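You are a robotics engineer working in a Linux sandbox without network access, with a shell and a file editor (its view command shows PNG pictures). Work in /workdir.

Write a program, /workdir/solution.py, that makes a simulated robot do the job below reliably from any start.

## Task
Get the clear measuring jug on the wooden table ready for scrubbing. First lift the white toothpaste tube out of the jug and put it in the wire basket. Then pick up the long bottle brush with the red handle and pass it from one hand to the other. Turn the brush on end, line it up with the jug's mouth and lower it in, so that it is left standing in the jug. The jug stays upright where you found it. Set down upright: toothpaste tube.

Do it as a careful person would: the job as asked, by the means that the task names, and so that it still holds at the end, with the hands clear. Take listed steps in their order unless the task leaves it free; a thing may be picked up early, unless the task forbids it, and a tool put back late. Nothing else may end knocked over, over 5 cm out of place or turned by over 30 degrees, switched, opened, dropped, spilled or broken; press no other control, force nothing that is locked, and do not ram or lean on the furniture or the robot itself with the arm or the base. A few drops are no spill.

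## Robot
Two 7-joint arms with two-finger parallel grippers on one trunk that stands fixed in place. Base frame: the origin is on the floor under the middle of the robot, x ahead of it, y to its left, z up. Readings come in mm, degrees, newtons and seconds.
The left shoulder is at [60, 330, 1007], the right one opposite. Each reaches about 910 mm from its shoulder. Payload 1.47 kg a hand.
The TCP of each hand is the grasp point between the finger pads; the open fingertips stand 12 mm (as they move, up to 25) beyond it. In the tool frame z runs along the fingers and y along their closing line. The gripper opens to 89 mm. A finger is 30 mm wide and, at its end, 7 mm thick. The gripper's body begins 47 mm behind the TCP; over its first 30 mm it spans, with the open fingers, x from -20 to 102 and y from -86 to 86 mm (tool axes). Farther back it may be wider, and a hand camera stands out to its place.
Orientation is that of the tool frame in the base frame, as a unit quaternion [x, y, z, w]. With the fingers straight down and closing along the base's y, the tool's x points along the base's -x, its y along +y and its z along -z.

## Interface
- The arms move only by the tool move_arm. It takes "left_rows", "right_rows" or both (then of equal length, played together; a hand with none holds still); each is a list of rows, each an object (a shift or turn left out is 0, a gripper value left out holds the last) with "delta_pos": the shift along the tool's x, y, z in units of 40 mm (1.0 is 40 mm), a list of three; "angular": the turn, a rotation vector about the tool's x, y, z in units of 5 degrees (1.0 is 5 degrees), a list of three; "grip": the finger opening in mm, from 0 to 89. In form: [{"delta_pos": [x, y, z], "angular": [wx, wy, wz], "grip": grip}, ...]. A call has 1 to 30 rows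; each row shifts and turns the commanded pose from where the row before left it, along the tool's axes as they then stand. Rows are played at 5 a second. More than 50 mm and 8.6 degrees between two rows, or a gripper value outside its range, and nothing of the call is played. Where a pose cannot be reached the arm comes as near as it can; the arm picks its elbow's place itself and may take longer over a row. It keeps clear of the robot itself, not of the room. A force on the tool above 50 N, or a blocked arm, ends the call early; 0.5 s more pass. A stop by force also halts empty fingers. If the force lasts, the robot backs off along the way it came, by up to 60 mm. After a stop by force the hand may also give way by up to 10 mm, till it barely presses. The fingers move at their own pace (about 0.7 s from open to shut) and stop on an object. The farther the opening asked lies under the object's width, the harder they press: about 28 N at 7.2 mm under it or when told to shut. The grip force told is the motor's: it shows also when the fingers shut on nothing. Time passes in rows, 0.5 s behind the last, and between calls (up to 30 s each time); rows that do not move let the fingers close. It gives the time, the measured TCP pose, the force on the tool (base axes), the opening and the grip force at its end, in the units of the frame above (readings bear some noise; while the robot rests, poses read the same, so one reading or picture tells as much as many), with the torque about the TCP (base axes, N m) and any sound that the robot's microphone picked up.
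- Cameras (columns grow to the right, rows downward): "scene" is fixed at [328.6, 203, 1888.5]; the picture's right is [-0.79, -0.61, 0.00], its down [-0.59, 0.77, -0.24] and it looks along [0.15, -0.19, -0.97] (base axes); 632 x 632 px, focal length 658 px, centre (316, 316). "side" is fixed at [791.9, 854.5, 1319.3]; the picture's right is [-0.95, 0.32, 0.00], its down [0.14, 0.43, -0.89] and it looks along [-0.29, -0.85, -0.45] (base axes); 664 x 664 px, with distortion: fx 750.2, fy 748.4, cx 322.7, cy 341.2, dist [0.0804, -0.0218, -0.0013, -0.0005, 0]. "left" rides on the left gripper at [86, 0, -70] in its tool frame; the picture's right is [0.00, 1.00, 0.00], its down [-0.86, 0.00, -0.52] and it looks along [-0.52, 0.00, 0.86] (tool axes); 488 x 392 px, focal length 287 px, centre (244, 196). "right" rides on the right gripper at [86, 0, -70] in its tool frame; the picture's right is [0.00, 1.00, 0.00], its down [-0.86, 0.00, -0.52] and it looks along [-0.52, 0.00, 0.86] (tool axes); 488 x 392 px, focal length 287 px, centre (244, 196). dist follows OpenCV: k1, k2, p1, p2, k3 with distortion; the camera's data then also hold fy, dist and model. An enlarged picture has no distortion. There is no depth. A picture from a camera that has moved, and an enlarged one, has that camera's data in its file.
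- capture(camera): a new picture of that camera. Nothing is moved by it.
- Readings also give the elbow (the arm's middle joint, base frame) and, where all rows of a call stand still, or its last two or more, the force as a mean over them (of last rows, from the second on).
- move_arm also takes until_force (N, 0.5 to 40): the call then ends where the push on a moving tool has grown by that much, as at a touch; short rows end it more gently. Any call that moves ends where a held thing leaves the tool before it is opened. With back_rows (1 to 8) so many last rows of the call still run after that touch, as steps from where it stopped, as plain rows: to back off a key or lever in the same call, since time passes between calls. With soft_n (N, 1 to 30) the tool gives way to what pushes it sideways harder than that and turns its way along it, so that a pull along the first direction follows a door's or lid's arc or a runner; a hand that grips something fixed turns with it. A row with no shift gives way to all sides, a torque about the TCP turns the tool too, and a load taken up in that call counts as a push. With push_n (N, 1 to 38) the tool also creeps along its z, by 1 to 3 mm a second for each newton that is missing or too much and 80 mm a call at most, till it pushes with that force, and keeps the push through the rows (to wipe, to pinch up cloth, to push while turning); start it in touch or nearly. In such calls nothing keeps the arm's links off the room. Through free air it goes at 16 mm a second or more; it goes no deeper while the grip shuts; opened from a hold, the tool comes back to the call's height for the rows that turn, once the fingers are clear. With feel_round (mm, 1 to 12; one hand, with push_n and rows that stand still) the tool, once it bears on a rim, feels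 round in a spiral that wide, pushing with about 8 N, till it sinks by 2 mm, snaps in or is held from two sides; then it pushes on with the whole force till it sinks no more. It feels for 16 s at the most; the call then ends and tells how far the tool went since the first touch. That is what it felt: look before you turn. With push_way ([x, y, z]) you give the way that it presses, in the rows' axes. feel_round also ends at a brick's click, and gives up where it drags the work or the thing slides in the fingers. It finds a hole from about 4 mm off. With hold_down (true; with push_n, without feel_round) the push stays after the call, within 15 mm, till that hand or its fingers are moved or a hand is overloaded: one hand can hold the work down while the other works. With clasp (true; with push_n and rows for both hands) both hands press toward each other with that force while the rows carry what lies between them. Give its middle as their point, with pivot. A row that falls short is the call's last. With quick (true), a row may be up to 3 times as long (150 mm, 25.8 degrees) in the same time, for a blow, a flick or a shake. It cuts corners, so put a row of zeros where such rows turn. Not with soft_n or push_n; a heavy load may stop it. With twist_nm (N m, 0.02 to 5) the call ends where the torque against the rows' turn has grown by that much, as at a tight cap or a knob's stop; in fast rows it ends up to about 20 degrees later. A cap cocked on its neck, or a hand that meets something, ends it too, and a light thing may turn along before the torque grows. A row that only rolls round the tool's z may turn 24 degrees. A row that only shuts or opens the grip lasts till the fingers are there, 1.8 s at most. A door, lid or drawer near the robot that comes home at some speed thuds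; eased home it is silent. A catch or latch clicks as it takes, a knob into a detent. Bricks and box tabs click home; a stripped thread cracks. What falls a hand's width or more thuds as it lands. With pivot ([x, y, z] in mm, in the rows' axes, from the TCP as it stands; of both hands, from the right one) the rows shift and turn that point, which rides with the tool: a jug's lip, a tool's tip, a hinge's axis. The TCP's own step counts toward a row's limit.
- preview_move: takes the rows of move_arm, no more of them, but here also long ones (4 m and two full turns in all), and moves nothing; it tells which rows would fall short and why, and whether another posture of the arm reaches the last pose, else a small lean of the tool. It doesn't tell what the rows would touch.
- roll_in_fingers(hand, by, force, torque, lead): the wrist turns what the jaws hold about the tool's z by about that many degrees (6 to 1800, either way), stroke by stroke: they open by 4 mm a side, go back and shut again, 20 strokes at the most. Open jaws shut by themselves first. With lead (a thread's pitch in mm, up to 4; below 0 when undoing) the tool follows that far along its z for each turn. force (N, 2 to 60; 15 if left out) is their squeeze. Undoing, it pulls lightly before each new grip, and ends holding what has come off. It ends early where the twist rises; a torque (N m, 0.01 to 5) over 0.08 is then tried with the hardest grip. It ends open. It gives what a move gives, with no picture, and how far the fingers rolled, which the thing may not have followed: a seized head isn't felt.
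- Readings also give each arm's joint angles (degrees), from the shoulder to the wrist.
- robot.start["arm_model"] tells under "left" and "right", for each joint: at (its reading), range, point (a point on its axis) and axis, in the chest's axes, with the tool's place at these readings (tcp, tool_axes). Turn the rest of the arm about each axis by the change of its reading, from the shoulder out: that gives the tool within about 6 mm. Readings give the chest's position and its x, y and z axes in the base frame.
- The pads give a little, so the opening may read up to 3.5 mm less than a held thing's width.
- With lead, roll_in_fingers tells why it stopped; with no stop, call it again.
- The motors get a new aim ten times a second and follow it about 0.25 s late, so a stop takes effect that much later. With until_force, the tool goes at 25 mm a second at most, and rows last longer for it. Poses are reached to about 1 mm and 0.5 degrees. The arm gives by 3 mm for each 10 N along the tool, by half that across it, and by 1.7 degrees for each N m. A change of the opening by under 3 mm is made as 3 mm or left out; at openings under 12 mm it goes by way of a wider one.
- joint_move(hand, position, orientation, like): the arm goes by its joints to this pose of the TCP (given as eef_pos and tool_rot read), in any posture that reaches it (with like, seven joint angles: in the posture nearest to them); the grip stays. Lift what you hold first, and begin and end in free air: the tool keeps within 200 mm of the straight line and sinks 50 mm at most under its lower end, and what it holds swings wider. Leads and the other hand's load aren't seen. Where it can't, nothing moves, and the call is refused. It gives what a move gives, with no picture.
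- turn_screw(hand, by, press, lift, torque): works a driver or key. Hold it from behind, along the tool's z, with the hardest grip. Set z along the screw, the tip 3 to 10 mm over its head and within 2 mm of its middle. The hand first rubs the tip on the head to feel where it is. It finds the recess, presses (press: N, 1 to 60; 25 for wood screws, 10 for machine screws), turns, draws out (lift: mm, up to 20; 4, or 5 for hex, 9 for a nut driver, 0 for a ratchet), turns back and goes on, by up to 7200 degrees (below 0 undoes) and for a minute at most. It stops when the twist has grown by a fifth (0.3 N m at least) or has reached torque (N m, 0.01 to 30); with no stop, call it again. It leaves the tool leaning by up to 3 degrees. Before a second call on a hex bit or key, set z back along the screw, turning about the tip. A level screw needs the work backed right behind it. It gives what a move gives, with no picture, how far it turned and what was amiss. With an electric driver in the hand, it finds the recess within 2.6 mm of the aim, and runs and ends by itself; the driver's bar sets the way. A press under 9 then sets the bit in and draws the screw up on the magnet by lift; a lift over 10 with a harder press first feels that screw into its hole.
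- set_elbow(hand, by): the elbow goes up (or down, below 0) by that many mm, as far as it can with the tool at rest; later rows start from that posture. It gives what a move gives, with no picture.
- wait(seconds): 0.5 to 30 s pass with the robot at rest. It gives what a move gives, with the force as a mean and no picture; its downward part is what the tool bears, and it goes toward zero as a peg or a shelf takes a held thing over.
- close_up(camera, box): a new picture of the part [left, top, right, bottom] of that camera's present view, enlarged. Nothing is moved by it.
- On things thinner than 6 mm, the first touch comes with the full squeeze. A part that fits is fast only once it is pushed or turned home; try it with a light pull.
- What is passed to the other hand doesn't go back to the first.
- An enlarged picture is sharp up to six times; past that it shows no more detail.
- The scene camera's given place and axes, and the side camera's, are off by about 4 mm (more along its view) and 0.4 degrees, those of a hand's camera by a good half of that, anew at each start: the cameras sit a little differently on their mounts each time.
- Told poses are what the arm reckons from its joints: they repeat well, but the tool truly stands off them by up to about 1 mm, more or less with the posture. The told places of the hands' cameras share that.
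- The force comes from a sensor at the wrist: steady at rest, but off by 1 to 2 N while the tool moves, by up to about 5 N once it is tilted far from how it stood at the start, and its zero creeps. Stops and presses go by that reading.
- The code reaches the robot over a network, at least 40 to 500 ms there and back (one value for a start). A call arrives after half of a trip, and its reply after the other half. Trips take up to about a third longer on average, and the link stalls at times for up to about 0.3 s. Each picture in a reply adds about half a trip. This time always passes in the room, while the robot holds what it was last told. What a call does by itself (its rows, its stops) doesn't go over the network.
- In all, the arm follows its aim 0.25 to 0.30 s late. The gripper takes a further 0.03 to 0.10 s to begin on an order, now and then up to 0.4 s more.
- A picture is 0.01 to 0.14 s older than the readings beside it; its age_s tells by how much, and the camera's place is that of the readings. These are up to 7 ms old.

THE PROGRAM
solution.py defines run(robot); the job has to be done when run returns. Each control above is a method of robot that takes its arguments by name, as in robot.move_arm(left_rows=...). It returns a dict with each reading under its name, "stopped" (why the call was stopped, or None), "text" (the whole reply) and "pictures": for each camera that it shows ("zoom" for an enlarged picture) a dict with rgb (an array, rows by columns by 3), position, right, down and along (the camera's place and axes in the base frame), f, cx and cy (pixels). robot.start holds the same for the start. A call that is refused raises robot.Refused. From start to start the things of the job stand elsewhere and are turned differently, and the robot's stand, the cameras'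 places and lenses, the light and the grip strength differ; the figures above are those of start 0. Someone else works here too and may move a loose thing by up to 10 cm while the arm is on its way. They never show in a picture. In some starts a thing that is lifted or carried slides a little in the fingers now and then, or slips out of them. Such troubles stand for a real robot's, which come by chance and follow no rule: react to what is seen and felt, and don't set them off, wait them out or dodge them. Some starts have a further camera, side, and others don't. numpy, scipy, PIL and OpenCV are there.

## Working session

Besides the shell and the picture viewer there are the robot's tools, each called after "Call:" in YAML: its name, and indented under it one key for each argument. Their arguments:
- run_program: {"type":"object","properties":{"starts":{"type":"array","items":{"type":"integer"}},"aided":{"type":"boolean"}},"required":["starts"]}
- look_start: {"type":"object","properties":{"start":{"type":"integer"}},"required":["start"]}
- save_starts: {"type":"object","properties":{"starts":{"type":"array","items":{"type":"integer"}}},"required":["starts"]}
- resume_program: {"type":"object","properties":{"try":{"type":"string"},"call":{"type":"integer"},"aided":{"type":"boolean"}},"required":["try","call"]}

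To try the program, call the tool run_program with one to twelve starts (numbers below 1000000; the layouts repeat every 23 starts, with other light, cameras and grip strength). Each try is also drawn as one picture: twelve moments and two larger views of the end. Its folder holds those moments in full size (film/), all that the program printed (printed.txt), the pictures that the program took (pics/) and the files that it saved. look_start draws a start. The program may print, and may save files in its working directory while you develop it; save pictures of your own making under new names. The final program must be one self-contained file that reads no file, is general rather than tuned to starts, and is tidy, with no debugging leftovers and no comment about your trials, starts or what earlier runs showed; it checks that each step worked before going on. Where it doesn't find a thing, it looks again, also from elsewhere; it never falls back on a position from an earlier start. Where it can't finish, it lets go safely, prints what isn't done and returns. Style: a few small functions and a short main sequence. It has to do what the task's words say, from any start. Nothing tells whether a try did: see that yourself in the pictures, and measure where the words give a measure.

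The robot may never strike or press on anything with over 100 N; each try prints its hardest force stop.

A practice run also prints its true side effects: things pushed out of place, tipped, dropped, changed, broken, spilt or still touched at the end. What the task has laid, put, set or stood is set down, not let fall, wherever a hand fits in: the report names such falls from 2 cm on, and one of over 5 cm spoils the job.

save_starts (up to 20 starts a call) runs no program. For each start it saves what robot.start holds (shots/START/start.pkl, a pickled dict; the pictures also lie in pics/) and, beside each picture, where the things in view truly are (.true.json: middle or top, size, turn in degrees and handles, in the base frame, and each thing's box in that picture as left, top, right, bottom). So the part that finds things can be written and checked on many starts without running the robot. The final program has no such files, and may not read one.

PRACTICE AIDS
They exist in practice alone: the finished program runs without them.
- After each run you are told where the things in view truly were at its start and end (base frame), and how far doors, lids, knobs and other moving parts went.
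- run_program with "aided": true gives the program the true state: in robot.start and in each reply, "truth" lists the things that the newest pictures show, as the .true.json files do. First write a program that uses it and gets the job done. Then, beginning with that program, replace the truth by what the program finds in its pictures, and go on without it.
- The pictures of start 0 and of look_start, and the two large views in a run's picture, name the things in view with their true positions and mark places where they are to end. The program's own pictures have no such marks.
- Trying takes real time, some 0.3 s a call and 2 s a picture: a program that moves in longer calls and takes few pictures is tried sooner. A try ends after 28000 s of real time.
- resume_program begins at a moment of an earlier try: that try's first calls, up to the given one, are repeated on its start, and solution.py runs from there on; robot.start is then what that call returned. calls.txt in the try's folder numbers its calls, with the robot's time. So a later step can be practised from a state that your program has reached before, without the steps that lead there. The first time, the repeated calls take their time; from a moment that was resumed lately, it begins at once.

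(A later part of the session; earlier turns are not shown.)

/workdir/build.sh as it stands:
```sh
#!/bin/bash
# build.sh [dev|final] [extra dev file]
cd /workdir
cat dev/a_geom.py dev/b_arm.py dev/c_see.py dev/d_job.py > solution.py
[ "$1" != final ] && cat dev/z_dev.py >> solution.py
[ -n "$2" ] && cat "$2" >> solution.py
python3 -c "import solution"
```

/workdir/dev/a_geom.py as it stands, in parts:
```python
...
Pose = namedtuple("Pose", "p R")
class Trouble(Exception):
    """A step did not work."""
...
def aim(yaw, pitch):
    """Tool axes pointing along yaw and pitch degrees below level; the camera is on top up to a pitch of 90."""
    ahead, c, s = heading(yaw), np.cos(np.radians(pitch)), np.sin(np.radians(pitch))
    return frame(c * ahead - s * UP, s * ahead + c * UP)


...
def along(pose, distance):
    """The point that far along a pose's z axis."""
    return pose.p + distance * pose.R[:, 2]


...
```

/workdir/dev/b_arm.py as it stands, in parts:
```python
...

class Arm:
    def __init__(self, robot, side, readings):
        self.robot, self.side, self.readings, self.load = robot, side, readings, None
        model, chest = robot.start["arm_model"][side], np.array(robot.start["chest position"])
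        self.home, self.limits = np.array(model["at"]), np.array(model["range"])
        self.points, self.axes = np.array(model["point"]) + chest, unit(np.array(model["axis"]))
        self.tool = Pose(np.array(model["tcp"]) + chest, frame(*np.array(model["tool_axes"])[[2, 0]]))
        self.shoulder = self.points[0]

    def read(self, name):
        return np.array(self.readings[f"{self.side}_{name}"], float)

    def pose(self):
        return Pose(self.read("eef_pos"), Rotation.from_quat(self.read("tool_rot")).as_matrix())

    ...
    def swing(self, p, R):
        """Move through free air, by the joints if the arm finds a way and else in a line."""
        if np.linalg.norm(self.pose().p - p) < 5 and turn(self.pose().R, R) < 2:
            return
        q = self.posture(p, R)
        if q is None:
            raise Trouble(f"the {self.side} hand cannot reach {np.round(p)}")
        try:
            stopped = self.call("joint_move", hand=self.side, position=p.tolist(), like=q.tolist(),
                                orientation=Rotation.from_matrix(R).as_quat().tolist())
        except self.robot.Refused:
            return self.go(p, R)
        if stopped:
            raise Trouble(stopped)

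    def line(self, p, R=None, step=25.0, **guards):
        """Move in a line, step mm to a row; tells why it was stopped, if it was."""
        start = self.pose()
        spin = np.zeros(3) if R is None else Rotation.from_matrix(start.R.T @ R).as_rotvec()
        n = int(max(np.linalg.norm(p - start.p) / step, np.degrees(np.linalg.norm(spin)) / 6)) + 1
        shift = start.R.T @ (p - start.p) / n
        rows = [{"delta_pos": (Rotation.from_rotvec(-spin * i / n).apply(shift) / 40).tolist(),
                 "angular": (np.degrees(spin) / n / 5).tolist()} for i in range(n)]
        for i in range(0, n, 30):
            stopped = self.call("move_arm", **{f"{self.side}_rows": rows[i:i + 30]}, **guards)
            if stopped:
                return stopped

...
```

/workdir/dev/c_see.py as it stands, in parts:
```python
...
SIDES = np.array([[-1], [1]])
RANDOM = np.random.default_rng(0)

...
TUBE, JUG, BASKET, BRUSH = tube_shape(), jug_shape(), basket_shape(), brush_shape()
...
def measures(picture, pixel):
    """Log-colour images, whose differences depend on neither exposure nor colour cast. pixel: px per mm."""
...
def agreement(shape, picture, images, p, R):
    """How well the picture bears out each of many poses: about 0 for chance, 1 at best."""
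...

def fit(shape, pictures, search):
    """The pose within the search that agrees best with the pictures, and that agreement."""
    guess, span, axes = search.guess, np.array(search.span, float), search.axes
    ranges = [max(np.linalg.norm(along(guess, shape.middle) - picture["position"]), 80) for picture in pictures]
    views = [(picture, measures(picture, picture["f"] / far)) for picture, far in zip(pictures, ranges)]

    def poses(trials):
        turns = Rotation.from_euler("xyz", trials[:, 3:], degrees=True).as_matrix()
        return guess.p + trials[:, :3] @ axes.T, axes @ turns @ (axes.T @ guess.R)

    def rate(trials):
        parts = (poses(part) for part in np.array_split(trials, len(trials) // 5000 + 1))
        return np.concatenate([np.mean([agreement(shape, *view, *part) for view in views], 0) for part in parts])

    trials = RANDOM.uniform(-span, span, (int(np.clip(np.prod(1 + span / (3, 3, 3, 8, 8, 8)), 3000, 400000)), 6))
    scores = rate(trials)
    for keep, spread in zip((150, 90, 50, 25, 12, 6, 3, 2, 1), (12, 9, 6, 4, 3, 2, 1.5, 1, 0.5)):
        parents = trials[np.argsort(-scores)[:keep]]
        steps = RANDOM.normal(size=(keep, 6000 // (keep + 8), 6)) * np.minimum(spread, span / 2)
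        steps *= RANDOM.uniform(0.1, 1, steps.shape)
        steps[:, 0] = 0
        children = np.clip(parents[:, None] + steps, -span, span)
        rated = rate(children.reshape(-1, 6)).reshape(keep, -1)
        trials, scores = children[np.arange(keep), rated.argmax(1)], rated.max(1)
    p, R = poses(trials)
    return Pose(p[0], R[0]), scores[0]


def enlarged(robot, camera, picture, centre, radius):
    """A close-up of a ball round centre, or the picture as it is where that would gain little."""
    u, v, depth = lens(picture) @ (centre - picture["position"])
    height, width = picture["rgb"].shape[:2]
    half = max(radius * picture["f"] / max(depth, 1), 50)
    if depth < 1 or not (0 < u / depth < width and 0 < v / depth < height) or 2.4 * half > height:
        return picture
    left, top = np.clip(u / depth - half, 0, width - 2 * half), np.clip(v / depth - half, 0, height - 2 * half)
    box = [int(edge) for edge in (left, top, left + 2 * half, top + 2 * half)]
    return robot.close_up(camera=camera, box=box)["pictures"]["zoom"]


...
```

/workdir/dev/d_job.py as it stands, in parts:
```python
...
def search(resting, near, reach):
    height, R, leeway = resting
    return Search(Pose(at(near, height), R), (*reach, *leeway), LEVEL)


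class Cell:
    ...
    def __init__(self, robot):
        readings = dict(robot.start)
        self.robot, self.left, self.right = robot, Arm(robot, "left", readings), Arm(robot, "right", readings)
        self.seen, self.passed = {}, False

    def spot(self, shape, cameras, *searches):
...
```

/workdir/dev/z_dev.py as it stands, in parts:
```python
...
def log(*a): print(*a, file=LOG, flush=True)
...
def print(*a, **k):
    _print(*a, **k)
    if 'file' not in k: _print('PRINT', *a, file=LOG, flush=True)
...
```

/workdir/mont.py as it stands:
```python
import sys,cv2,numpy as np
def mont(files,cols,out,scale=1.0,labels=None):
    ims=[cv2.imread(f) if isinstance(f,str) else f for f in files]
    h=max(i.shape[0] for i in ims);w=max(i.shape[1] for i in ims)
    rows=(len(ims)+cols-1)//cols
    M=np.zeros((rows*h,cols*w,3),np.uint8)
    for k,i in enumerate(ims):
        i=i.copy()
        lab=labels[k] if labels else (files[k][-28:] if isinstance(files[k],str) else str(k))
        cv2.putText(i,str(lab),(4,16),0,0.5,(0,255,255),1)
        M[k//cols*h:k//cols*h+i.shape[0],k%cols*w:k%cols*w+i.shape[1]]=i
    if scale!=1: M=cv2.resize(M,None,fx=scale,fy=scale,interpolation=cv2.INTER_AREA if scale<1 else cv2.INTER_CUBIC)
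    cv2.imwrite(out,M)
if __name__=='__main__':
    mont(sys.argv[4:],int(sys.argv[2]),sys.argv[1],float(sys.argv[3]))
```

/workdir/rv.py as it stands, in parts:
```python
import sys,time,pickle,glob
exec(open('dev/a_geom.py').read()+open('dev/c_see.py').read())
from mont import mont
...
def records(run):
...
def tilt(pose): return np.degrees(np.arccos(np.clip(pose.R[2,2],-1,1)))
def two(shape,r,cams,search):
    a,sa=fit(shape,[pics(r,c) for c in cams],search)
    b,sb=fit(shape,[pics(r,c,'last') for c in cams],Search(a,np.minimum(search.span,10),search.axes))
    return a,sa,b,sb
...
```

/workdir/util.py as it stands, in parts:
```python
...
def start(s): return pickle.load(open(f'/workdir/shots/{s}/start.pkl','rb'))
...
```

```bash
cd /workdir; head -50 runs/018_start3/log.txt | cut -c1-330
```

```text
join L t3 [ 430  470 1200] y-20 p50 F [ 0.3 -0.8 -1.2] op 88.9 0.1 q [-18 -35 -13 123  24  66 -55] out0  
join R t6 [ 520 -250 1250] y5 p62 F [0.6 0.4 0.1] op 88.9 0.0 q [ -4 -19  12  99   3  71   2] out125  
SPOT#0 asket right t6 1.00/1.00 ok p [ 576 -214  750] tilt 0 (true 0) err [3 0 0] 1deg
SPOT#1  tube right t6 0.41/0.43 NONE p [726 141 754] tilt 0 (true 0) err [-4  8  0] 14deg
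SPOT#2  tube scene t6 0.70/0.78 ok p [726 129 754] tilt 0 (true 0) err [-4 -4  0] 0deg
join R t13 [ 644   73 1100] y35 p45 F [1.  0.1 0.3] op 88.9 0.1 q [31 17  4 94 -3 24  2] out52  
join L t16 [ 627  402 1139] y-70 p-5 F [ 2.6  1.5 -1.3] op 88.9 0.0 q [ -36   24    3   94   87  104 -119] out0  
SPOT#3  tube left+right t16 0.53/0.53/0.59 NONE p [738 131 754] tilt 0 (true 0) err [ 8 -2  0] 3deg
join R t20 [ 617   44 1100] y34 p45 F [1.  0.4 0. ] op 88.9 0.1 q [ 30   9   4 105  -1  21   1] out73  
join L t21 [ 600  373 1140] y-70 p-5 F [ 2.4  1.1 -1.5] op 88.9 0.1 q [ -36   17    3  104   87  103 -122] out0  
SPOT#4  tube left+right t21 0.57/0.61/0.60 NONE p [733 132 754] tilt 0 (true 0) err [ 3 -1  0] 0deg
join R t26 [ 528 -138 1100] y23 p45 F [0.5 0.1 0.1] op 88.9 0.1 q [  4 -24  18 138  19  21 -14] out123  
join L t28 [ 521  172 1140] y-70 p-5 F [ 2.3  1.3 -1.3] op 88.9 0.0 q [ -12  -10    2  136  100   85 -127] out0  
SPOT#5  tube left+right t28 0.40/0.49/0.48 NONE p [ 596 -204  774] tilt 80 (true 0) err [-142 -256  -48] 83deg
join R t33 [ 499 -331 1099] y0 p45 F [ 0.6  0.3 -0.5] op 88.9 0.1 q [ -5 -38   5 148   8  24  -6] out122  
join L t35 [ 500  -58 1140] y-70 p-5 F [ 2.4  1.  -1.2] op 88.9 0.0 q [  49   -6  -20  130  126   54 -140] out0  
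SPOT#6  tube left+right t35 0.37/0.49/0.49 NONE p [ 641 -366  754] tilt 87 (true 0) err [-171 -507  -78] 88deg
REFUSED joint_move right [ 580.5  208.1 1100. ] it found no way there; nothing moved
join R t35 [ 500 -330 1100] y-0 p45 F [ 0.6  0.5 -0.4] op 88.9 0.1 q [ -6 -37   6 148   8  24  -6] out121  
move R t43 [ 573  -56 1091] y31 p44 F [  7.9 -15.2  -1.6] op 87.4 0.0 q [  6  -8  22 126  18  16 -10] out110 stopped in row 15 (left hand): the force on the tool passed its limit at 63 N (t ['stops so far: 1, the hardest at 63 N']
PRINT move_tube: the toothpaste tube was not found
move R t44 [ 523  -74 1140] y28 p45 F [ 3.8 -2.8 -1. ] op 88.1 0.0 q [  8 -21  19 129  14  26  -5] out121  ['stops so far: 1, the hardest at 63 N']
join R t46 [ 469 -160 1119] y20 p30 F [ 0.8  0.3 -0.4] op 88.9 0.1 q [  6 -41  23 154  46   7 -31] out125  ['stops so far: 1, the hardest at 63 N']
move L t48 [ 487   41 1134] y-69 p-5 F [ 2.3  0.9 -1.4] op 76.8 0.0 q [  42  -17  -25  141  115   58 -136] out0  ['stops so far: 1, the hardest at 63 N']
join L t50 [ 429  470 1200] y-20 p50 F [ 0.5 -0.7 -0.8] op 76.8 0.1 q [-31 -34  -5 122  32  70 -61] out0  ['stops so far: 1, the hardest at 63 N']
join R t53 [ 520 -250 1250] y5 p62 F [ 0.1  0.3 -0.3] op 88.9 0.0 q [ -7 -19  14  99   4  72   2] out121  ['stops so far: 1, the hardest at 63 N']
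SPOT#7 asket right t53 1.00/1.00 ok p [ 576 -214  750] tilt 0 (true 0) err [3 0 0] 1deg
join R t56 [ 643   73 1100] y34 p45 F [ 0.7  0.  -0.4] op 88.9 0.1 q [30 17  5 95 -3 24  2] out52  ['stops so far: 1, the hardest at 63 N']
move L t57 [ 430  470 1200] y-20 p50 F [ 0.5 -0.4 -1.1] op 88.9 0.0 q [-31 -34  -5 122  32  70 -61] out0  ['stops so far: 1, the hardest at 63 N']
join L t59 [ 627  402 1140] y-70 p-5 F [ 1.9  1.4 -1.6] op 88.9 0.1 q [ -36   24    2   95   87  104 -118] out0  ['stops so far: 1, the hardest at 63 N']
SPOT#8  tube left+right t59 0.53/0.55/0.59 NONE p [738 131 754] tilt 0 (true 0) err [ 8 -2  0] 4deg
join R t63 [ 618   44 1100] y34 p45 F [ 0.7  0.2 -0.5] op 88.9 0.1 q [ 29   9   5 105  -2  21   1] out73  ['stops so far: 1, the hardest at 63 N']
join L t64 [ 600  373 1140] y-70 p-5 F [ 1.9  1.4 -1. ] op 88.9 0.1 q [ -35   17    2  104   87  103 -121] out0  ['stops so far: 1, the hardest at 63 N']
SPOT#9  tube left+right t64 0.57/0.59/0.60 NONE p [732 132 754] tilt 0 (true 0) err [ 2 -1  0] 0deg
join R t70 [ 528 -137 1100] y22 p45 F [ 0.5  0.  -0.4] op 88.9 0.1 q [  4 -24  18 138  18  21 -13] out121  ['stops so far: 1, the hardest at 63 N']
join L t72 [ 521  172 1140] y-70 p-5 F [ 2.   1.7 -1.4] op 88.9 0.0 q [ -12  -10    2  136  100   85 -127] out0  ['stops so far: 1, the hardest at 63 N']
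SPOT#10  tube left+right t72 0.39/0.45/0.48 NONE p [ 557 -261  768] tilt 73 (true 0) err [-185 -316  -44] 89deg
join R t77 [ 500 -329 1100] y-0 p45 F [ 0.4  0.3 -0.6] op 88.9 0.0 q [ -6 -37   6 148   8  24  -6] out120  ['stops so far: 1, the hardest at 63 N']
join L t79 [ 501  -58 1140] y-70 p-5 F [ 2.3  1.5 -0.9] op 88.9 0.1 q [  50   -6  -20  129  126   53 -139] out0  ['stops so far: 1, the hardest at 63 N']
SPOT#11  tube left+right t79 0.37/0.50/0.49 NONE p [ 462 -248  755] tilt 59 (true 0) err [-254 -450  -39] 20deg
REFUSED joint_move right [ 580.5  208.1 1100. ] it found no way there; nothing moved
join R t79 [ 500 -329 1100] y-0 p45 F [ 0.3  0.3 -0.5] op 88.9 0.0 q [ -6 -37   6 148   8  24  -6] out120  ['stops so far: 1, the hardest at 63 N']
move R t86 [ 573  -56 1092] y32 p44 F [  8.5 -15.2  -2.7] op 87.4 0.0 q [  6  -8  22 125  17  17 -10] out109 stopped in row 15 (left hand): the force on the tool passed its limit at 62 N (t ['stops so far: 2, the hardest at 63 N']
PRINT move_tube: the toothpaste tube was not found
move R t88 [ 523  -73 1143] y28 p45 F [ 3.5 -2.4 -2. ] op 88.1 0.1 q [  6 -21  21 128  15  27  -6] out117  ['stops so far: 2, the hardest at 63 N']
join R t91 [ 470 -160 1120] y20 p30 F [ 0.6  0.1 -0.3] op 88.9 0.2 q [  6 -41  23 154  45   7 -31] out125  ['stops so far: 2, the hardest at 63 N']
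move L t93 [ 487   42 1135] y-68 p-5 F [ 2.4  1.2 -0.9] op 77.2 0.0 q [  42  -17  -25  141  115   58 -137] out0  ['stops so far: 2, the hardest at 63 N']
join L t95 [ 429  470 1200] y-20 p50 F [ 0.6 -0.4 -1.1] op 77.2 0.1 q [-32 -34  -4 122  32  70 -61] out0  ['stops so far: 2, the hardest at 63 N']
join R t98 [ 520 -251 1250] y5 p62 F [ 0.4 -0.1 -0.5] op 88.9 0.0 q [ -7 -19  14  99   4  71   2] out121  ['stops so far: 2, the hardest at 63 N']
SPOT#12 asket right t98 1.00/1.00 ok p [ 575 -215  750] tilt 0 (true 0) err [ 2 -1  0] 1deg
```

```bash
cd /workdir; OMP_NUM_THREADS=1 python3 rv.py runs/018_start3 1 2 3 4
```

```text
(no output)
```

View /workdir/v/a.png

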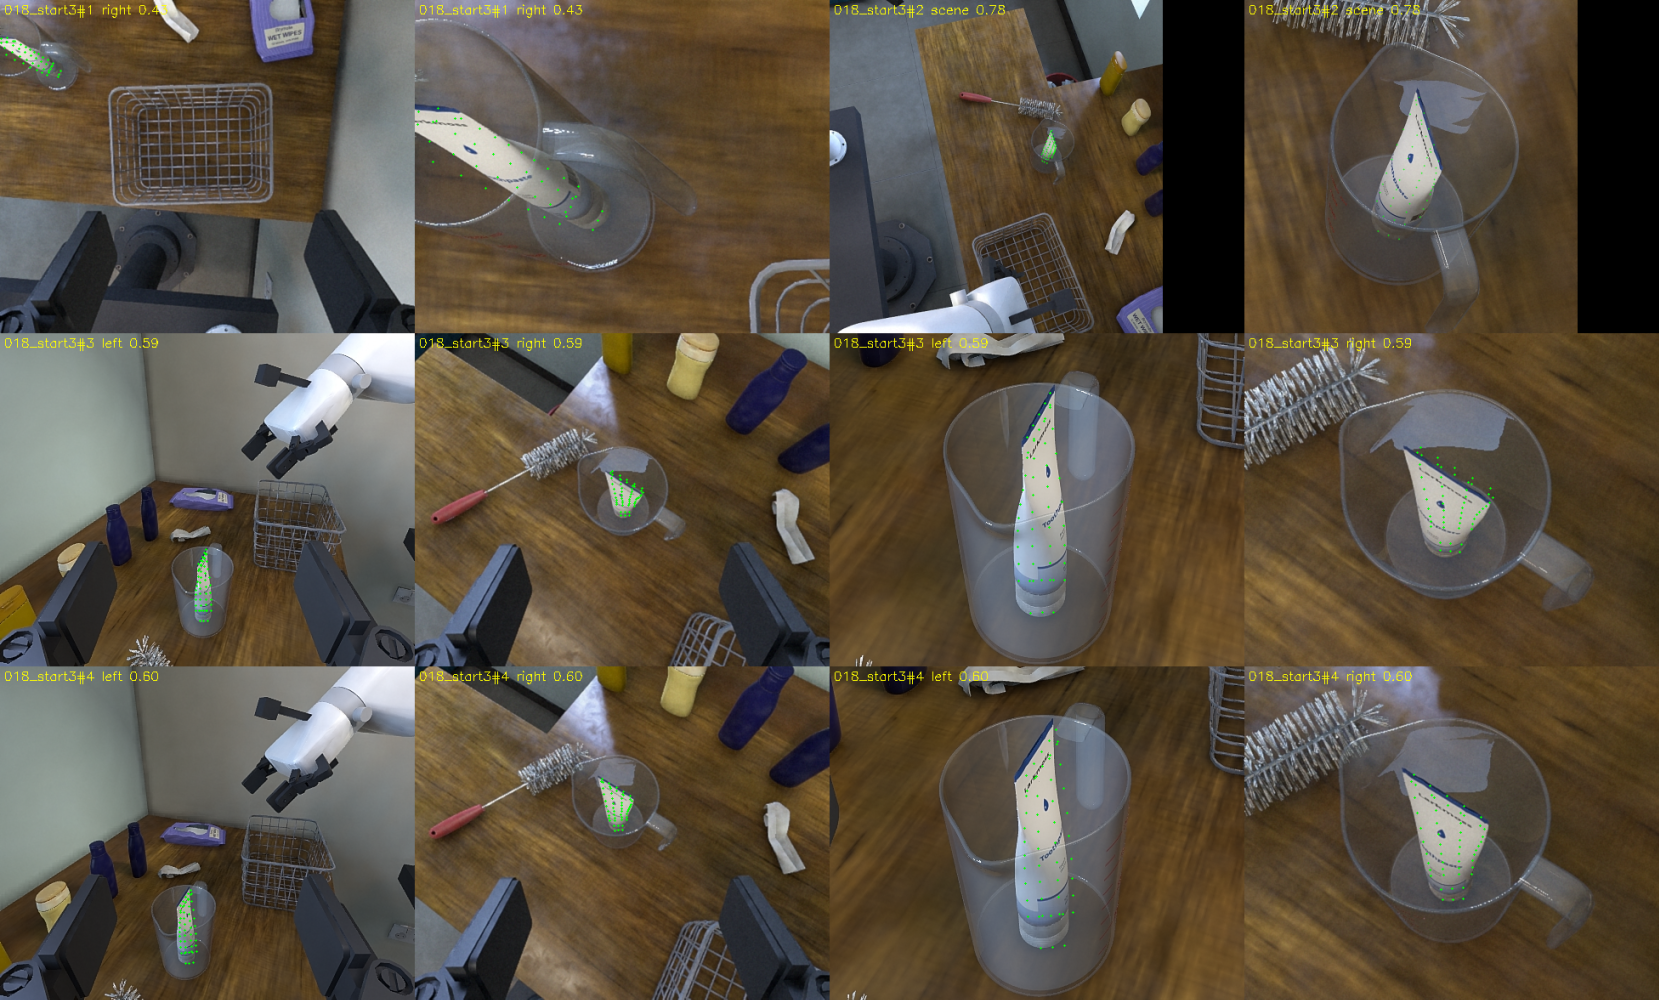

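```bash
cd /workdir; python3 - <<'E'
import re
s=open('dev/c_see.py').read()
old=s[s.index('def fit('):s.index('def enlarged(')]
new='''def fit(shape, pictures, search):
    """The pose within the search that agrees best with the pictures, and that agreement."""
    guess, span, axes = search.guess, np.array(search.span, float), search.axes
    ranges = [max(np.linalg.norm(along(guess, shape.middle) - picture["position"]), 80) for picture in pictures]
    views = [(picture, measures(picture, picture["f"] / far)) for picture, far in zip(pictures, ranges)]
    count = int(np.clip(np.prod(1 + span / (3, 3, 3, 8, 8, 8)), 3000, 400000))
    span = np.r_[span, np.full(3, CAMERA_PLAY * (len(pictures) - 1))]  # two cameras are never quite agreed

    def poses(trials, share=0):
        turns = Rotation.from_euler("xyz", trials[:, 3:6], degrees=True).as_matrix()
        return guess.p + trials[:, :3] @ axes.T + share * trials[:, 6:], axes @ turns @ (axes.T @ guess.R)

    def rate(trials):
        return np.concatenate([
            np.mean([agreement(shape, *view, *poses(part, share)) for view, share in zip(views, (1, -1))], 0)
            for part in np.array_split(trials, len(trials) // 5000 + 1)])

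    trials = RANDOM.uniform(-span, span, (count, 9))
    scores = rate(trials)
    for keep, spread in zip((150, 90, 50, 25, 12, 6, 3, 2, 1), (12, 9, 6, 4, 3, 2, 1.5, 1, 0.5)):
        parents = trials[np.argsort(-scores)[:keep]]
        steps = RANDOM.normal(size=(keep, 6000 // (keep + 8), 9)) * np.minimum(spread, span / 2)
        steps *= RANDOM.uniform(0.1, 1, steps.shape)
        steps[:, 0] = 0
        children = np.clip(parents[:, None] + steps, -span, span)
        rated = rate(children.reshape(-1, 9)).reshape(keep, -1)
        trials, scores = children[np.arange(keep), rated.argmax(1)], rated.max(1)
    p, R = poses(trials)
    return Pose(p[0], R[0]), scores[0]


'''
s=s.replace(old,new).replace("RANDOM = np","CAMERA_PLAY = 4\nRANDOM = np")
open('dev/c_see.py','w').write(s)
E
cat > t8.py <<'E'
from rv import *
R=records('runs/018_start3')
for i in (3,4,5,6,8,9):
    r=R[i]
    for s in r['searches']:
        t=time.time();a,sa,b,sb=two(TUBE,r,['left','right'],s)
        print(i,'%.2f %.2f'%(sa,sb),b.p,'tilt %.0f'%tilt(b),'err',along(b,82)-along(r['true'],82),'%.1fs'%(time.time()-t))
E
OMP_NUM_THREADS=1 python3 t8.py
```

```text
3 0.74 0.81 [735.7 130.7 754. ] tilt 0 err [ 5.7 -2.3  0.5] 0.7s
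3 0.72 0.82 [736.4 131.5 754.9] tilt 1 err [ 5.7 -2.1  1.4] 2.7s
4 0.80 0.86 [735.8 130.6 754. ] tilt 0 err [ 5.8 -2.4  0.5] 0.7s
4 0.79 0.86 [736.2 130.9 753.9] tilt 0 err [ 5.7 -2.5  0.4] 2.8s
5 0.43 0.41 [ 568.1 -119.6  754. ] tilt 0 err [-161.9 -252.6    0.5] 0.7s
5 0.56 0.55 [ 719.7 -176.8  747.9] tilt 87 err [ -91.7 -319.1  -83.9] 3.0s
6 0.47 0.37 [ 475.2 -283.8  754. ] tilt 0 err [-254.8 -416.8    0.5] 0.7s
6 0.56 0.54 [ 634.1 -365.7  760.7] tilt 83 err [-177.3 -496.6  -65.3] 2.9s
8 0.74 0.82 [735.4 130.5 754. ] tilt 0 err [ 5.4 -2.5  0.5] 0.7s
8 0.68 0.83 [736.7 130.  750.1] tilt 1 err [ 6.5 -4.1 -3.4] 2.9s
9 0.81 0.85 [735.5 131.3 754. ] tilt 0 err [ 5.5 -1.7  0.5] 0.8s
9 0.73 0.85 [736.4 130.4 752. ] tilt 0 err [ 6.3 -2.8 -1.5] 2.9s
```

```bash
cd /workdir; python3 - <<'E'
s=open('dev/b_arm.py').read()
s=s.replace('''

class Arm:
    def __init__(self, robot, side, readings):
        self.robot, self.side, self.readings, self.load = robot, side, readings, None
''','''

PARKED = {"left": Pose(np.array([430.0, 470.0, 1200.0]), aim(-20, 50)),
          "right": Pose(np.array([470.0, -160.0, 1120.0]), aim(20, 30))}


class Arm:
    def __init__(self, robot, side, readings, yielding=None):
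        """yielding: the arm on this one's left, which makes way for it when empty."""
        self.robot, self.side, self.readings, self.yielding, self.load = robot, side, readings, yielding, None
''').replace('rest")\n\n\nPARKED','rest")\n\nPARKED')
s=s.replace('''            raise Trouble(f"the {self.side} hand cannot reach {np.round(p)}")
''','''            raise Trouble(f"the {self.side} hand cannot reach {np.round(p)}")
        other = self.yielding
        if other and not other.load and other.pose().p[1] < max(p[1], p[1] - 200 * R[1, 2]) + 190:
            other.park()
''')
s=s.replace('''    def line(self''','''    def park(self):
        self.swing(*PARKED[self.side])

    def line(self''')
open('dev/b_arm.py','w').write(s)
s=open('dev/d_job.py').read()
import re
s=re.sub(r'PARKED = dict.*\n','',s)
s=re.sub(r'\.swing\(\*PARKED\[[^\]]*\]\)','.park()',s)
s=s.replace('''        self.robot, self.left, self.right = robot, Arm(robot, "left", readings), Arm(robot, "right", readings)
        self.seen, self.passed = {}, False
''','''        self.robot, self.seen, self.passed = robot, {}, False
        self.left = Arm(robot, "left", readings)
        self.right = Arm(robot, "right", readings, self.left)
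''')
open('dev/d_job.py','w').write(s)
E
grep -n "park\|PARK" dev/b_arm.py dev/d_job.py; ./build.sh dev
cat > lg.sh <<'E'
#!/bin/bash
# lg.sh run : compact log
sed -E "s/ q \[[^]]*\]//; s/\['stops so far[^]]*\]//; s/ F \[ */ F[/; s/  +/ /g; s/\[ /[/g" runs/$1*/log.txt | cut -c1-${2:-200}
E
chmod +x lg.sh
```

```text
dev/b_arm.py:8:PARKED = {"left": Pose(np.array([430.0, 470.0, 1200.0]), aim(-20, 50)),
dev/b_arm.py:74:            other.park()
dev/b_arm.py:83:    def park(self):
dev/b_arm.py:84:        self.swing(*PARKED[self.side])
dev/d_job.py:239:    cell.left.park()
dev/d_job.py:290:    right.park()
dev/d_job.py:294:        left.park()
dev/d_job.py:302:        left.park()
dev/d_job.py:352:        arm.park()
```

Call:
run_program:
  starts: [3]
  aided: true

```text
start 3: the program ran to its end; ended at 216 s after 130 calls; force stops 0; side effects: none; picture: runs/019_start3/film.png
truly, at the start (base frame, mm): toothpaste tube middle [730.0, 133.0, 836.0], turned -90.0 degrees; basket top [573.0, -214.0, 755.0], turned -84.0 degrees; bottle brush middle [658.0, 334.0, 782.0], turned -27.0 degrees; measuring jug middle [730.0, 118.0, 822.0], turned -90.0 degrees
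truly, at the end (base frame, mm): toothpaste tube middle [582.0, -200.0, 837.0], turned -79.0 degrees; basket top [589.0, -212.0, 755.0], turned -86.0 degrees; bottle brush middle [725.0, 124.0, 915.0], turned 45.0 degrees; measuring jug middle [730.0, 118.0, 822.0], turned -90.0 degrees; wire basket middle [589.0, -212.0, 825.0], turned -86.0 degrees; yellow bottle lid middle [994.0, 328.0, 907.0], turned to -0.0 degrees (shut 0.0, open 150.0)
truly, parts that move: navy bottle lid turns from 0 (shut) to 150 (open) degrees: -0 at the start, -0 to -0 on the way, -0 at the end; cream bottle lid turns from 0 (shut) to 150 (open) degrees: -0 at the start, -0 to -0 on the way, -0 at the end; yellow bottle lid turns from 0 (shut) to 150 (open) degrees: -0 at the start, -0 to -0 on the way, -0 at the end; navy bottle lid turns from 0 (shut) to 150 (open) degrees: -0 at the start, -0 to -0 on the way, -0 at the end; navy bottle lid turns from 0 (shut) to 150 (open) degrees: -0 at the start, -0 to -0 on the way, -0 at the end
move_brush: the right hand fell short of [ 732.  133. 1216.]
Done.
```

```bash
cd /workdir; ./lg.sh 019 230
```

```text
join L t3 [430 470 1200] y-20 p50 F[0.3 -0.8 -1.2] op 88.9 0.1 out0 
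join R t6 [520 -250 1250] y5 p62 F[0.6 0.4 0.1] op 88.9 0.0 out125 
SPOT#0 asket right t6 1.00/1.00 ok p [575 -214 750] tilt 0 (true 0) err [2 0 0] 1deg
SPOT#1 tube right t6 0.41/0.43 NONE p [726 141 754] tilt 0 (true 0) err [-4 8 0] 15deg
SPOT#2 tube scene t6 0.70/0.78 ok p [726 129 754] tilt 0 (true 0) err [-4 -4 0] 0deg
join R t14 [645 71 1100] y35 p45 F[0.7 0.2 -0.2] op 88.9 0.1 out53 
join L t16 [627 402 1140] y-70 p-5 F[2.3 1.7 -1. ] op 88.9 0.0 out0 
SPOT#3 tube left+right t16 0.74/0.72/0.82 ok p [736 131 754] tilt 0 (true 0) err [6 -2 0] 1deg
CHOSE cost 25 room 2 [736. 131. 904.] z [81.9 2. -57.4] x [57.3 1.4 81.9] 0.7s
join R t24 [641 128 970] y1 p35 F[0.7 0.4 0. ] op 88.9 0.1 out-40 
move R t26 [641 128 970] y1 p35 F[0.8 0.4 -0.1] op 72.2 0.1 out-40 
SPOT#4 tube right t26 0.81/0.81 ok p [731 132 754] tilt 0 (true 0) err [1 -1 0] 0deg
move R t28 [690 132 933] y0 p35 F[0.7 0.7 0. ] op 72.2 0.1 out-57 
SPOT#5 tube right t28 0.67/0.68 ok p [730 134 754] tilt 0 (true 0) err [0 1 0] 0deg
move R t31 [729 134 903] y-0 p35 F[0.5 0.6 -0.1] op 72.2 0.1 out-65 
move R t33 [729 134 903] y-0 p35 F[0.9 0.3 -0.2] op 55.4 21.8 out-63 
move R t36 [729 134 1091] y-0 p35 F[0.4 0.6 -1.7] op 55.4 21.8 out-48 
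SPOT#6 tube left t36 0.79/0.79 ok p [736 134 943] tilt 2 (true 1) err [9 0 1] 2deg
CHOSE cost 5 room 16 [561. -202. 901.] z [81.3 20.7 -54.4] x [52.7 13.4 83.9] 0.2s
join R t41 [561 -203 1089] y14 p33 F[0.9 0.5 -1.4] op 55.4 21.5 out127 
join L t43 [476 58 1140] y-70 p-5 F[2.1 1. -1.6] op 88.9 0.1 out0 
SPOT#7 tube left t43 0.84/0.88 ok p [573 -199 934] tilt 2 (true 2) err [6 2 -7] 2deg
SPOT#8 asket left t43 0.71/0.73 ok p [580 -201 750] tilt 0 (true 0) err [7 13 0] 0deg
move R t46 [562 -203 944] y14 p33 F[0.8 0.4 -1.9] op 55.4 21.8 out116 
wait R t47 [562 -203 944] y14 p33 F[0.8 0.4 -1.7] op 55.4 21.7 out116 
move R t50 [562 -202 904] y14 p33 F[0.9 0.3 -0.5] op 55.4 21.9 out71 stopped in row 13 (right hand): the force on the tool changed by as much as was 
wait R t52 [562 -202 904] y14 p33 F[0.7 0.2 -1. ] op 55.4 21.6 out71 
move R t53 [562 -202 904] y14 p33 F[0.8 0.3 -0.4] op 71.8 0.0 out71 
move R t55 [561 -203 1000] y14 p33 F[0.8 0.2 -0.1] op 71.8 0.1 out157 
join R t57 [476 -224 1100] y14 p45 F[0.8 0.3 -0.4] op 71.8 0.0 out125 
join L t58 [475 73 1140] y-70 p-5 F[2.3 1.2 -1.1] op 88.9 0.2 out0 
SPOT#9 tube left+right t58 0.73/0.66/0.81 ok p [571 -206 754] tilt 0 (true 0) err [5 -3 0] 0deg
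join R t64 [470 -159 1120] y20 p30 F[0.7 0.3 -0.4] op 71.8 0.2 out124 
join L t68 [480 260 1201] y-5 p48 F[0.1 -0.6 -1.2] op 88.9 0.1 out0 
SPOT#10 jug left t68 0.59/0.59/0.58 ok p [734 134 750] tilt 0 (true 0) err [4 1 0] 0deg
SPOT#11 brush left t68 0.86/0.92 ok p [564 388 762] tilt 94 (true 100) err [5 1 -1] 5deg
CHOSE cost 2 room 97 [638. 349. 778.] z [7. -3.6 -99.7] x [88.4 -46.1 7.8] 0.2s
join L t73 [625 356 970] y-28 p86 F[-0.4 -0.3 -0.4] op 88.9 0.1 out0 
move L t74 [625 356 970] y-27 p86 F[-0.2 0.2 0. ] op 33.9 0.0 out0 
SPOT#12 brush left t74 0.79/0.79 ok p [562 388 762] tilt 94 (true 100) err [3 1 -1] 5deg
move L t76 [634 350 828] y-27 p86 F[-0.3 -0.3 0. ] op 33.9 0.0 out0 
SPOT#13 brush left t76 0.73/0.73 ok p [563 388 762] tilt 94 (true 100) err [4 1 -1] 5deg
move L t80 [637 349 778] y-28 p86 F[-0.3 -0.2 -0.2] op 33.9 0.0 out0 
move L t81 [637 349 777] y-28 p86 F[-0.2 -0.1 -0.3] op 3.1 25.0 out0 
move L t84 [636 349 988] y-28 p86 F[-0.1 -0.3 -1.2] op 3.1 24.6 out0 
move R t85 [470 -160 1120] y20 p30 F[0.6 0.3 -0.5] op 55.0 0.1 out124 
join L t89 [562 166 1028] y-159 p70 F[0. 1.2 -0.2] op 3.1 24.2 out0 
join R t93 [504 14 1041] y35 p11 F[1. 0.1 -0.5] op 55.0 0.0 out65 
SPOT#14 brush right t93 0.76/0.75 ok p [590 79 1018] tilt 91 (true 96) err [1 -5 -2] 5deg
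move R t94 [553 42 1027] y34 p11 F[1.1 0.1 -0.4] op 55.0 0.1 out37 
move R t96 [592 69 1019] y35 p10 F[1.2 0.1 -0.4] op 55.0 0.0 out21 
move R t98 [592 69 1019] y35 p10 F[1.2 0.1 -0.2] op 17.2 28.0 out22 
move L t99 [563 165 1028] y-160 p70 F[0.3 0.7 0.6] op 47.6 0.1 out0 
move L t101 [585 174 1094] y-160 p70 F[-0.1 0.3 -0.2] op 47.6 0.1 out0 
join L t105 [430 470 1200] y-20 p50 F[0.2 -0.1 -0.7] op 47.6 0.2 out0 
join R t108 [682 -11 1222] y35 p11 F[0.8 -0.1 -1.1] op 17.2 27.1 out115 
REFUSED joint_move right [678.2 -1. 1232.6] it found no way there; nothing moved
join R t108 [682 -11 1222] y35 p11 F[0.8 -0.1 -1.1] op 17.2 27.1 out115 
move R t112 [678 -1 1232] y28 p15 F[0.7 -0.2 -0.8] op 17.2 27.2 out59 
move R t114 [710 79 1222] y32 p15 F[1.4 -0.1 -1.2] op 17.2 27.8 out-1 ['right hand out of reach, approached as far as the arm can: row 5 (row 5: the arm is stretched; short by 4.0 mm and 0.0 degrees)']
PRINT move_brush: the right hand fell short of [732. 133. 1216.]
move L t115 [430 470 1200] y-20 p50 F[0.5 -0.5 -0.9] op 71.8 0.2 out0 
move L t117 [388 485 1254] y-20 p50 F[0.7 -0.3 -1. ] op 71.8 0.2 out0 
join L t118 [430 470 1200] y-20 p50 F[0.4 -0.4 -0.7] op 71.8 0.0 out0 
join R t123 [593 70 1018] y34 p10 F[1.2 0.1 -1.1] op 17.2 27.8 out-1 
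move R t126 [595 73 825] y41 p42 F[0.6 -0.1 -0.9] op 17.2 28.4 out8 stopped in row 9 (right hand): the arm was blocked (forearm on something outside ['the right forearm leant on something, up to 42 N', 'hardest press of base, trun
wait R t127 [595 73 825] y41 p42 F[0.8 0. -1. ] op 17.2 27.9 out8 ['the right forearm leant on something, up to 5 N', 'hardest press of base, trunk or arm so far: 34 N', 'stops so far: 1']
move R t128 [600 75 830] y40 p41 F[0.8 -0.2 -0.9] op 17.2 27.4 out7 stopped in row 4 (right hand): the arm was blocked (forearm on something outside ['the right forearm leant on something, up to 56 N', 'hardest press of base, trun
wait R t129 [600 75 830] y40 p41 F[0.8 -0.2 -1. ] op 17.2 28.2 out7 ['the right forearm leant on something, up to 11 N', 'hardest press of base, trunk or arm so far: 55 N', 'stops so far: 2']
move R t131 [607 77 838] y40 p39 F[0.9 0. -0.8] op 17.2 27.4 out5 stopped in row 5 (right hand): the arm was blocked (forearm on something outside ['the right forearm leant on something, up to 84 N', 'hardest press of base, trunk 
wait R t132 [607 78 838] y40 p39 F[0.9 -0.2 -0.9] op 17.2 27.8 out5 ['the right forearm leant on something, up to 19 N', 'hardest press of base, trunk or arm so far: 84 N', 'stops so far: 3']
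move R t133 [612 80 843] y40 p38 F[0.7 -0.1 -0.9] op 17.2 27.3 out5 stopped in row 4 (right hand): the arm was blocked (forearm on something outside ['the right forearm leant on something, up to 55 N', 'hardest press of base, trun
wait R t134 [612 80 843] y40 p38 F[0.8 0. -1. ] op 17.2 27.4 out5 ['the right forearm leant on something, up to 12 N', 'hardest press of base, trunk or arm so far: 84 N', 'stops so far: 4']
move R t136 [617 82 849] y39 p37 F[0.8 -0.3 -0.8] op 17.2 27.9 out4 stopped in row 4 (right hand): the arm was blocked (forearm on something outside ['the right forearm leant on something, up to 54 N', 'hardest press of base, trun
wait R t137 [618 81 849] y39 p37 F[0.7 -0.1 -1. ] op 17.2 28.0 out3 ['the right forearm leant on something, up to 11 N', 'hardest press of base, trunk or arm so far: 84 N', 'stops so far: 5']
move R t138 [617 81 849] y39 p37 F[0.8 0. -0.4] op 62.4 0.0 out4 ['the right forearm leant on something, up to 12 N', 'hardest press of base, trunk or arm so far: 84 N', 'stops so far: 5']
move R t141 [617 82 999] y40 p37 F[1. -0.2 -0.3] op 62.4 0.1 out53 ['the right forearm leant on something, up to 8 N', 'hardest press of base, trunk or arm so far: 84 N', 'stops so far: 5']
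join R t145 [470 -160 1119] y20 p30 F[1. 0. -0.4] op 62.8 0.0 out125 ['hardest press of base, trunk or arm so far: 84 N', 'stops so far: 5']
join L t147 [480 260 1200] y-5 p48 F[0.3 -0.3 -0.7] op 71.8 0.1 out0 ['hardest press of base, trunk or arm so far: 84 N', 'stops so far: 5']
SPOT#15 jug left t147 0.59/0.59/0.58 ok p [733 134 750] tilt 0 (true 0) err [3 1 0] 0deg
join R t151 [577 25 1100] y34 p15 F[1.1 0.2 -0.4] op 62.8 0.1 out79 ['hardest press of base, trunk or arm so far: 84 N', 'stops so far: 5']
move L t152 [480 260 1200] y-5 p48 F[0.5 -0.6 -0.8] op 88.9 0.2 out0 ['hardest press of base, trunk or arm so far: 84 N', 'stops so far: 5']
join L t155 [634 406 1140] y-70 p-5 F[2.3 1.1 -1.4] op 88.9 0.1 out0 ['hardest press of base, trunk or arm so far: 84 N', 'stops so far: 5']
SPOT#16 brush left+right t155 0.35/0.38 NONE p [574 26 1033] tilt 17 (true 99) err [-45 -58 270] 97deg
join L t160 [430 469 1200] y-20 p50 F[-0.3 -0.8 -0.8] op 88.9 0.0 out0 ['hardest press of base, trunk or arm so far: 84 N', 'stops so far: 5']
join R t164 [520 -250 1249] y5 p62 F[0.3 0. -0.4] op 62.4 0.0 out123 ['hardest press of base, trunk or arm so far: 84 N', 'stops so far: 5']
SPOT#17 brush right t164 0.64/0.64/0.67 ok p [618 85 762] tilt 94 (true 99) err [-1 1 -1] 6deg
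CHOSE cost 31 room 40 [572. 145. 784.] z [-7.7 53.8 -84. ] x [57.5 -66.4 -47.8] 0.6s
join R t170 [589 25 970] y98 p57 F[0.3 -0.1 -0.2] op 62.8 0.2 out67 ['hardest press of base, trunk or arm so far: 84 N', 'stops so far: 5']
move R t172 [589 26 970] y98 p57 F[0.3 -0.5 -0.3] op 21.4 0.0 out67 ['hardest press of base, trunk or arm so far: 84 N', 'stops so far: 5']
SPOT#18 brush right t172 0.69/0.69 ok p [615 87 762] tilt 94 (true 99) err [-4 3 -1] 6deg
move R t175 [572 120 826] y99 p57 F[0.4 -0.4 -0.5] op 21.4 0.0 out7 ['hardest press of base, trunk or arm so far: 84 N', 'stops so far: 5']
SPOT#19 brush right t175 0.59/0.59 ok p [615 86 762] tilt 94 (true 99) err [-4 2 -1] 6deg
move R t178 [569 146 785] y99 p57 F[0.8 -0.5 -0.5] op 21.4 0.0 out-12 ['hardest press of base, trunk or arm so far: 84 N', 'stops so far: 5']
move R t179 [569 146 785] y99 p57 F[0.5 -0.4 -0.1] op 3.1 25.4 out-12 ['hardest press of base, trunk or arm so far: 84 N', 'stops so far: 5']
move R t182 [569 146 995] y98 p57 F[0.2 -0.3 -1. ] op 3.1 25.8 out13 ['hardest press of base, trunk or arm so far: 84 N', 'stops so far: 5']
join R t185 [637 67 1226] y45 p10 F[1.2 0.2 -0.8] op 3.1 25.3 out61 ['hardest press of base, trunk or arm so far: 84 N', 'stops so far: 5']
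join R t188 [665 -8 1144] y28 p25 F[1. 0.2 -0.5] op 3.1 25.4 out70 ['hardest press of base, trunk or arm so far: 84 N', 'stops so far: 5']
move R t190 [719 123 1128] y34 p25 F[1.3 0.1 -1. ] op 3.1 24.9 out-8 ['hardest press of base, trunk or arm so far: 84 N', 'stops so far: 5']
join L t192 [634 407 1140] y-70 p-5 F[2.3 1.3 -0.8] op 88.9 0.1 out0 ['hardest press of base, trunk or arm so far: 84 N', 'stops so far: 5']
SPOT#20 jug left t192 0.66/0.68 ok p [738 131 750] tilt 0 (true 0) err [8 -2 0] 0deg
SPOT#21 brush left t192 0.77/0.79 ok p [736 135 1209] tilt 0 (true 5) err [4 2 0] 5deg
wait R t195 [719 123 1127] y34 p25 F[0.7 -0.1 -0.8] op 3.1 25.0 out-8 ['hardest press of base, trunk or arm so far: 84 N', 'stops so far: 5']
move R t202 [720 123 1008] y34 p25 F[1. 0.2 -0.6] op 3.1 25.5 out-9 ['hardest press of base, trunk or arm so far: 84 N', 'stops so far: 5']
move R t206 [720 123 947] y34 p25 F[1. -0.1 0.4] op 3.1 25.0 out-11 stopped in row 17 (right hand): the force on the tool changed by as much as was ['hardest press of base, trunk or arm so far: 84 N', 'stops so far: 5']
wait R t207 [720 123 947] y34 p25 F[1. 0.1 -0.1] op 3.1 25.1 out-11 ['hardest press of base, trunk or arm so far: 84 N', 'stops so far: 5']
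move R t208 [720 123 947] y34 p25 F[1. -0.1 -0.2] op 48.0 0.1 out-11 ['hardest press of base, trunk or arm so far: 84 N', 'stops so far: 5']
move R t210 [720 123 1000] y34 p25 F[1. -0.2 -0.5] op 48.0 0.1 out-9 ['hardest press of base, trunk or arm so far: 84 N', 'stops so far: 5']
join R t212 [581 24 1100] y34 p15 F[1.2 0.1 -0.1] op 48.0 0.1 out77 ['hardest press of base, trunk or arm so far: 84 N', 'stops so far: 5']
join L t213 [638 404 1140] y-70 p-5 F[1.8 1.6 -1. ] op 88.9 0.2 out0 ['hardest press of base, trunk or arm so far: 84 N', 'stops so far: 5']
SPOT#22 brush left+right t213 0.79/0.80 ok p [737 127 1026] tilt 1 (true 4) err [6 -3 -3] 5deg
PRINT Done.
```

```bash
cd /workdir; grep -E "^(join|move) R t(9[0-9]|1[0-4][0-9]) |REFUSED" runs/019_start3/log.txt | sed -E "s/ F \[[^]]*\]//" | cut -c1-135; python3 - <<'E'
import pickle
s=pickle.load(open('shots/3/start.pkl','rb'))
import numpy as np
np.set_printoptions(precision=2,suppress=True)
m=s['arm_model']['right']
for k,v in m.items(): print(k,np.array(v))
E
cat old/d_job.py | grep -n -A28 "def turn_on_end\|def stand_brush" | head -80; grep -c REFUSED runs/*/log.txt
```

```text
join R t93 [ 504   14 1041] y35 p11 op 55.0 0.0 q [ 29   8  12 147   7 -54  88] out65  
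move R t94 [ 553   42 1027] y34 p11 op 55.0 0.1 q [ 32  18   8 136   8 -54  88] out37  
move R t96 [ 592   69 1019] y35 p10 op 55.0 0.0 q [ 32  26   8 125   7 -50  87] out21  
move R t98 [ 592   69 1019] y35 p10 op 17.2 28.0 q [ 32  26   8 125   7 -50  88] out22  
join R t108 [ 682  -11 1222] y35 p11 op 17.2 27.1 q [  5  14  12  96 -67 -19 152] out115  
REFUSED joint_move right [ 678.2   -1.  1232.6] it found no way there; nothing moved
join R t108 [ 682  -11 1222] y35 p11 op 17.2 27.1 q [  5  14  12  96 -67 -19 152] out115  
move R t112 [ 678   -1 1232] y28 p15 op 17.2 27.2 q [  41   19  -25   70 -141  -20  148] out59  
move R t114 [ 710   79 1222] y32 p15 op 17.2 27.8 q [  40   48  -42   27 -131  -36  163] out-1  ['right hand out of reach, approached a
join R t123 [ 593   70 1018] y34 p10 op 17.2 27.8 q [ 47  26 -10 125   4 -50  96] out-1  
move R t126 [595  73 825] y41 p42 op 17.2 28.4 q [ 31  37   4 117  -9 -22 107] out8 stopped in row 9 (right hand): the arm was blocked 
move R t128 [600  75 830] y40 p41 op 17.2 27.4 q [ 32  37   3 116  -8 -23 106] out7 stopped in row 4 (right hand): the arm was blocked 
move R t131 [607  77 838] y40 p39 op 17.2 27.4 q [ 32  38   3 116  -8 -24 105] out5 stopped in row 5 (right hand): the arm was blocked 
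move R t133 [612  80 843] y40 p38 op 17.2 27.3 q [ 32  38   3 115  -7 -25 105] out5 stopped in row 4 (right hand): the arm was blocked 
move R t136 [617  82 849] y39 p37 op 17.2 27.9 q [ 32  38   3 114  -7 -26 104] out4 stopped in row 4 (right hand): the arm was blocked 
move R t138 [617  81 849] y39 p37 op 62.4 0.0 q [ 32  38   3 114  -7 -26 104] out4  ['the right forearm leant on something, up to 12 N'
move R t141 [617  82 999] y40 p37 op 62.4 0.1 q [ 24  20  12 114  -7  -6 104] out53  ['the right forearm leant on something, up to 8 N'
join R t145 [ 470 -160 1119] y20 p30 op 62.8 0.0 q [  6 -41  23 154  46   7 -32] out125  ['hardest press of base, trunk or arm so far: 
at [  34.18   -8.49    3.28   89.5     0.49   99.01 -142.44]
range [[-175.  175.]
 [-116.  118.]
 [-175.  175.]
 [  -3.  181.]
 [-175.  175.]
 [ -95.  178.]
 [-175.  175.]]
point [[  60.  -330.     0. ]
 [  60.  -330.     0. ]
 [  24.2 -354.3  289.8]
 [  65.4 -322.7  297.5]
 [ 323.9 -123.6  427.5]
 [ 323.9 -123.6  427.5]
 [ 384.1  -77.3  330.4]]
axis [[ 0.    0.    1.  ]
 [-0.56  0.83  0.  ]
 [-0.12 -0.08  0.99]
 [-0.61  0.79 -0.01]
 [ 0.78  0.6   0.16]
 [-0.61  0.79  0.  ]
 [-0.   -0.   -1.  ]]
slides [False False False False False False False]
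tcp [384.  -77.4 180.6]
tool_axes [[-1.  0.  0.]
 [ 0.  1. -0.]
 [-0. -0. -1.]]
245:def stand_brush(cell, held):
246-    left, right = cell.left, cell.right
247-    left.swing(np.array([430.0, 470.0, 1200.0]), aim(-20, 50))
248-    free = upended(right, held, Pose(np.array([680.0, 0.0, 0.0]), None), RIM + 45)
249-    right.swing(free.p, right.pose().R)
250-    right.swing(*free)
251-    jug = cell.seen[JUG.name]
252-    right.swing(*upended(right, held, jug, RIM + 35))
253-    yaw = right.bearing(jug.p)
254-    left.grip(89)
255-    left.swing(at(jug.p + 290 * heading(yaw + 80), RIM + 240), aim(yaw - 100, -5))
256-    for _ in range(4):
257-        jug = cell.look(JUG, ["left", "scene"], jug.p)
258-        if not jug:
259-            raise Trouble("the jug was not seen under the brush")
260-        brush = measure_brush(cell, right, held)
261-        held = in_tool(right, brush)
262-        if max(gap(brush.p + s * brush.R[:, 0], jug.p) for s in (150, BRUSH_TIP)) < 5:
263-            break
264-        right.go(*upended(right, held, jug, RIM + 25), step=15)
265-    bottom = upended(right, held, jug, FLOOR).p[2]
266-    if not right.set_down(bottom - 15) or right.pose().p[2] > bottom + 40:
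267-        raise Trouble("the brush did not reach the jug's floor")
268-    standing = carried(right, held)
269-    right.release(70)
270-    tool = right.pose()
271-    right.line(tool.p - 110 * tool.R[:, 2], step=10)
272-    brush = spot(cell.robot, BRUSH, ["left", "right"], standing, (110, 110, 25, 25, 25, 0))
273-    if not brush or gap(brush.p + BRUSH_TIP * brush.R[:, 0], jug.p) > 45:
runs/016_start5/log.txt:1
runs/017_start0/log.txt:0
runs/017_start1/log.txt:0
runs/017_start10/log.txt:0
runs/017_start2/log.txt:1
runs/017_start3/log.txt:1
runs/017_start6/log.txt:0
runs/017_start7/log.txt:0
runs/017_start9/log.txt:0
runs/018_start3/log.txt:6
runs/019_start3/log.txt:1
```

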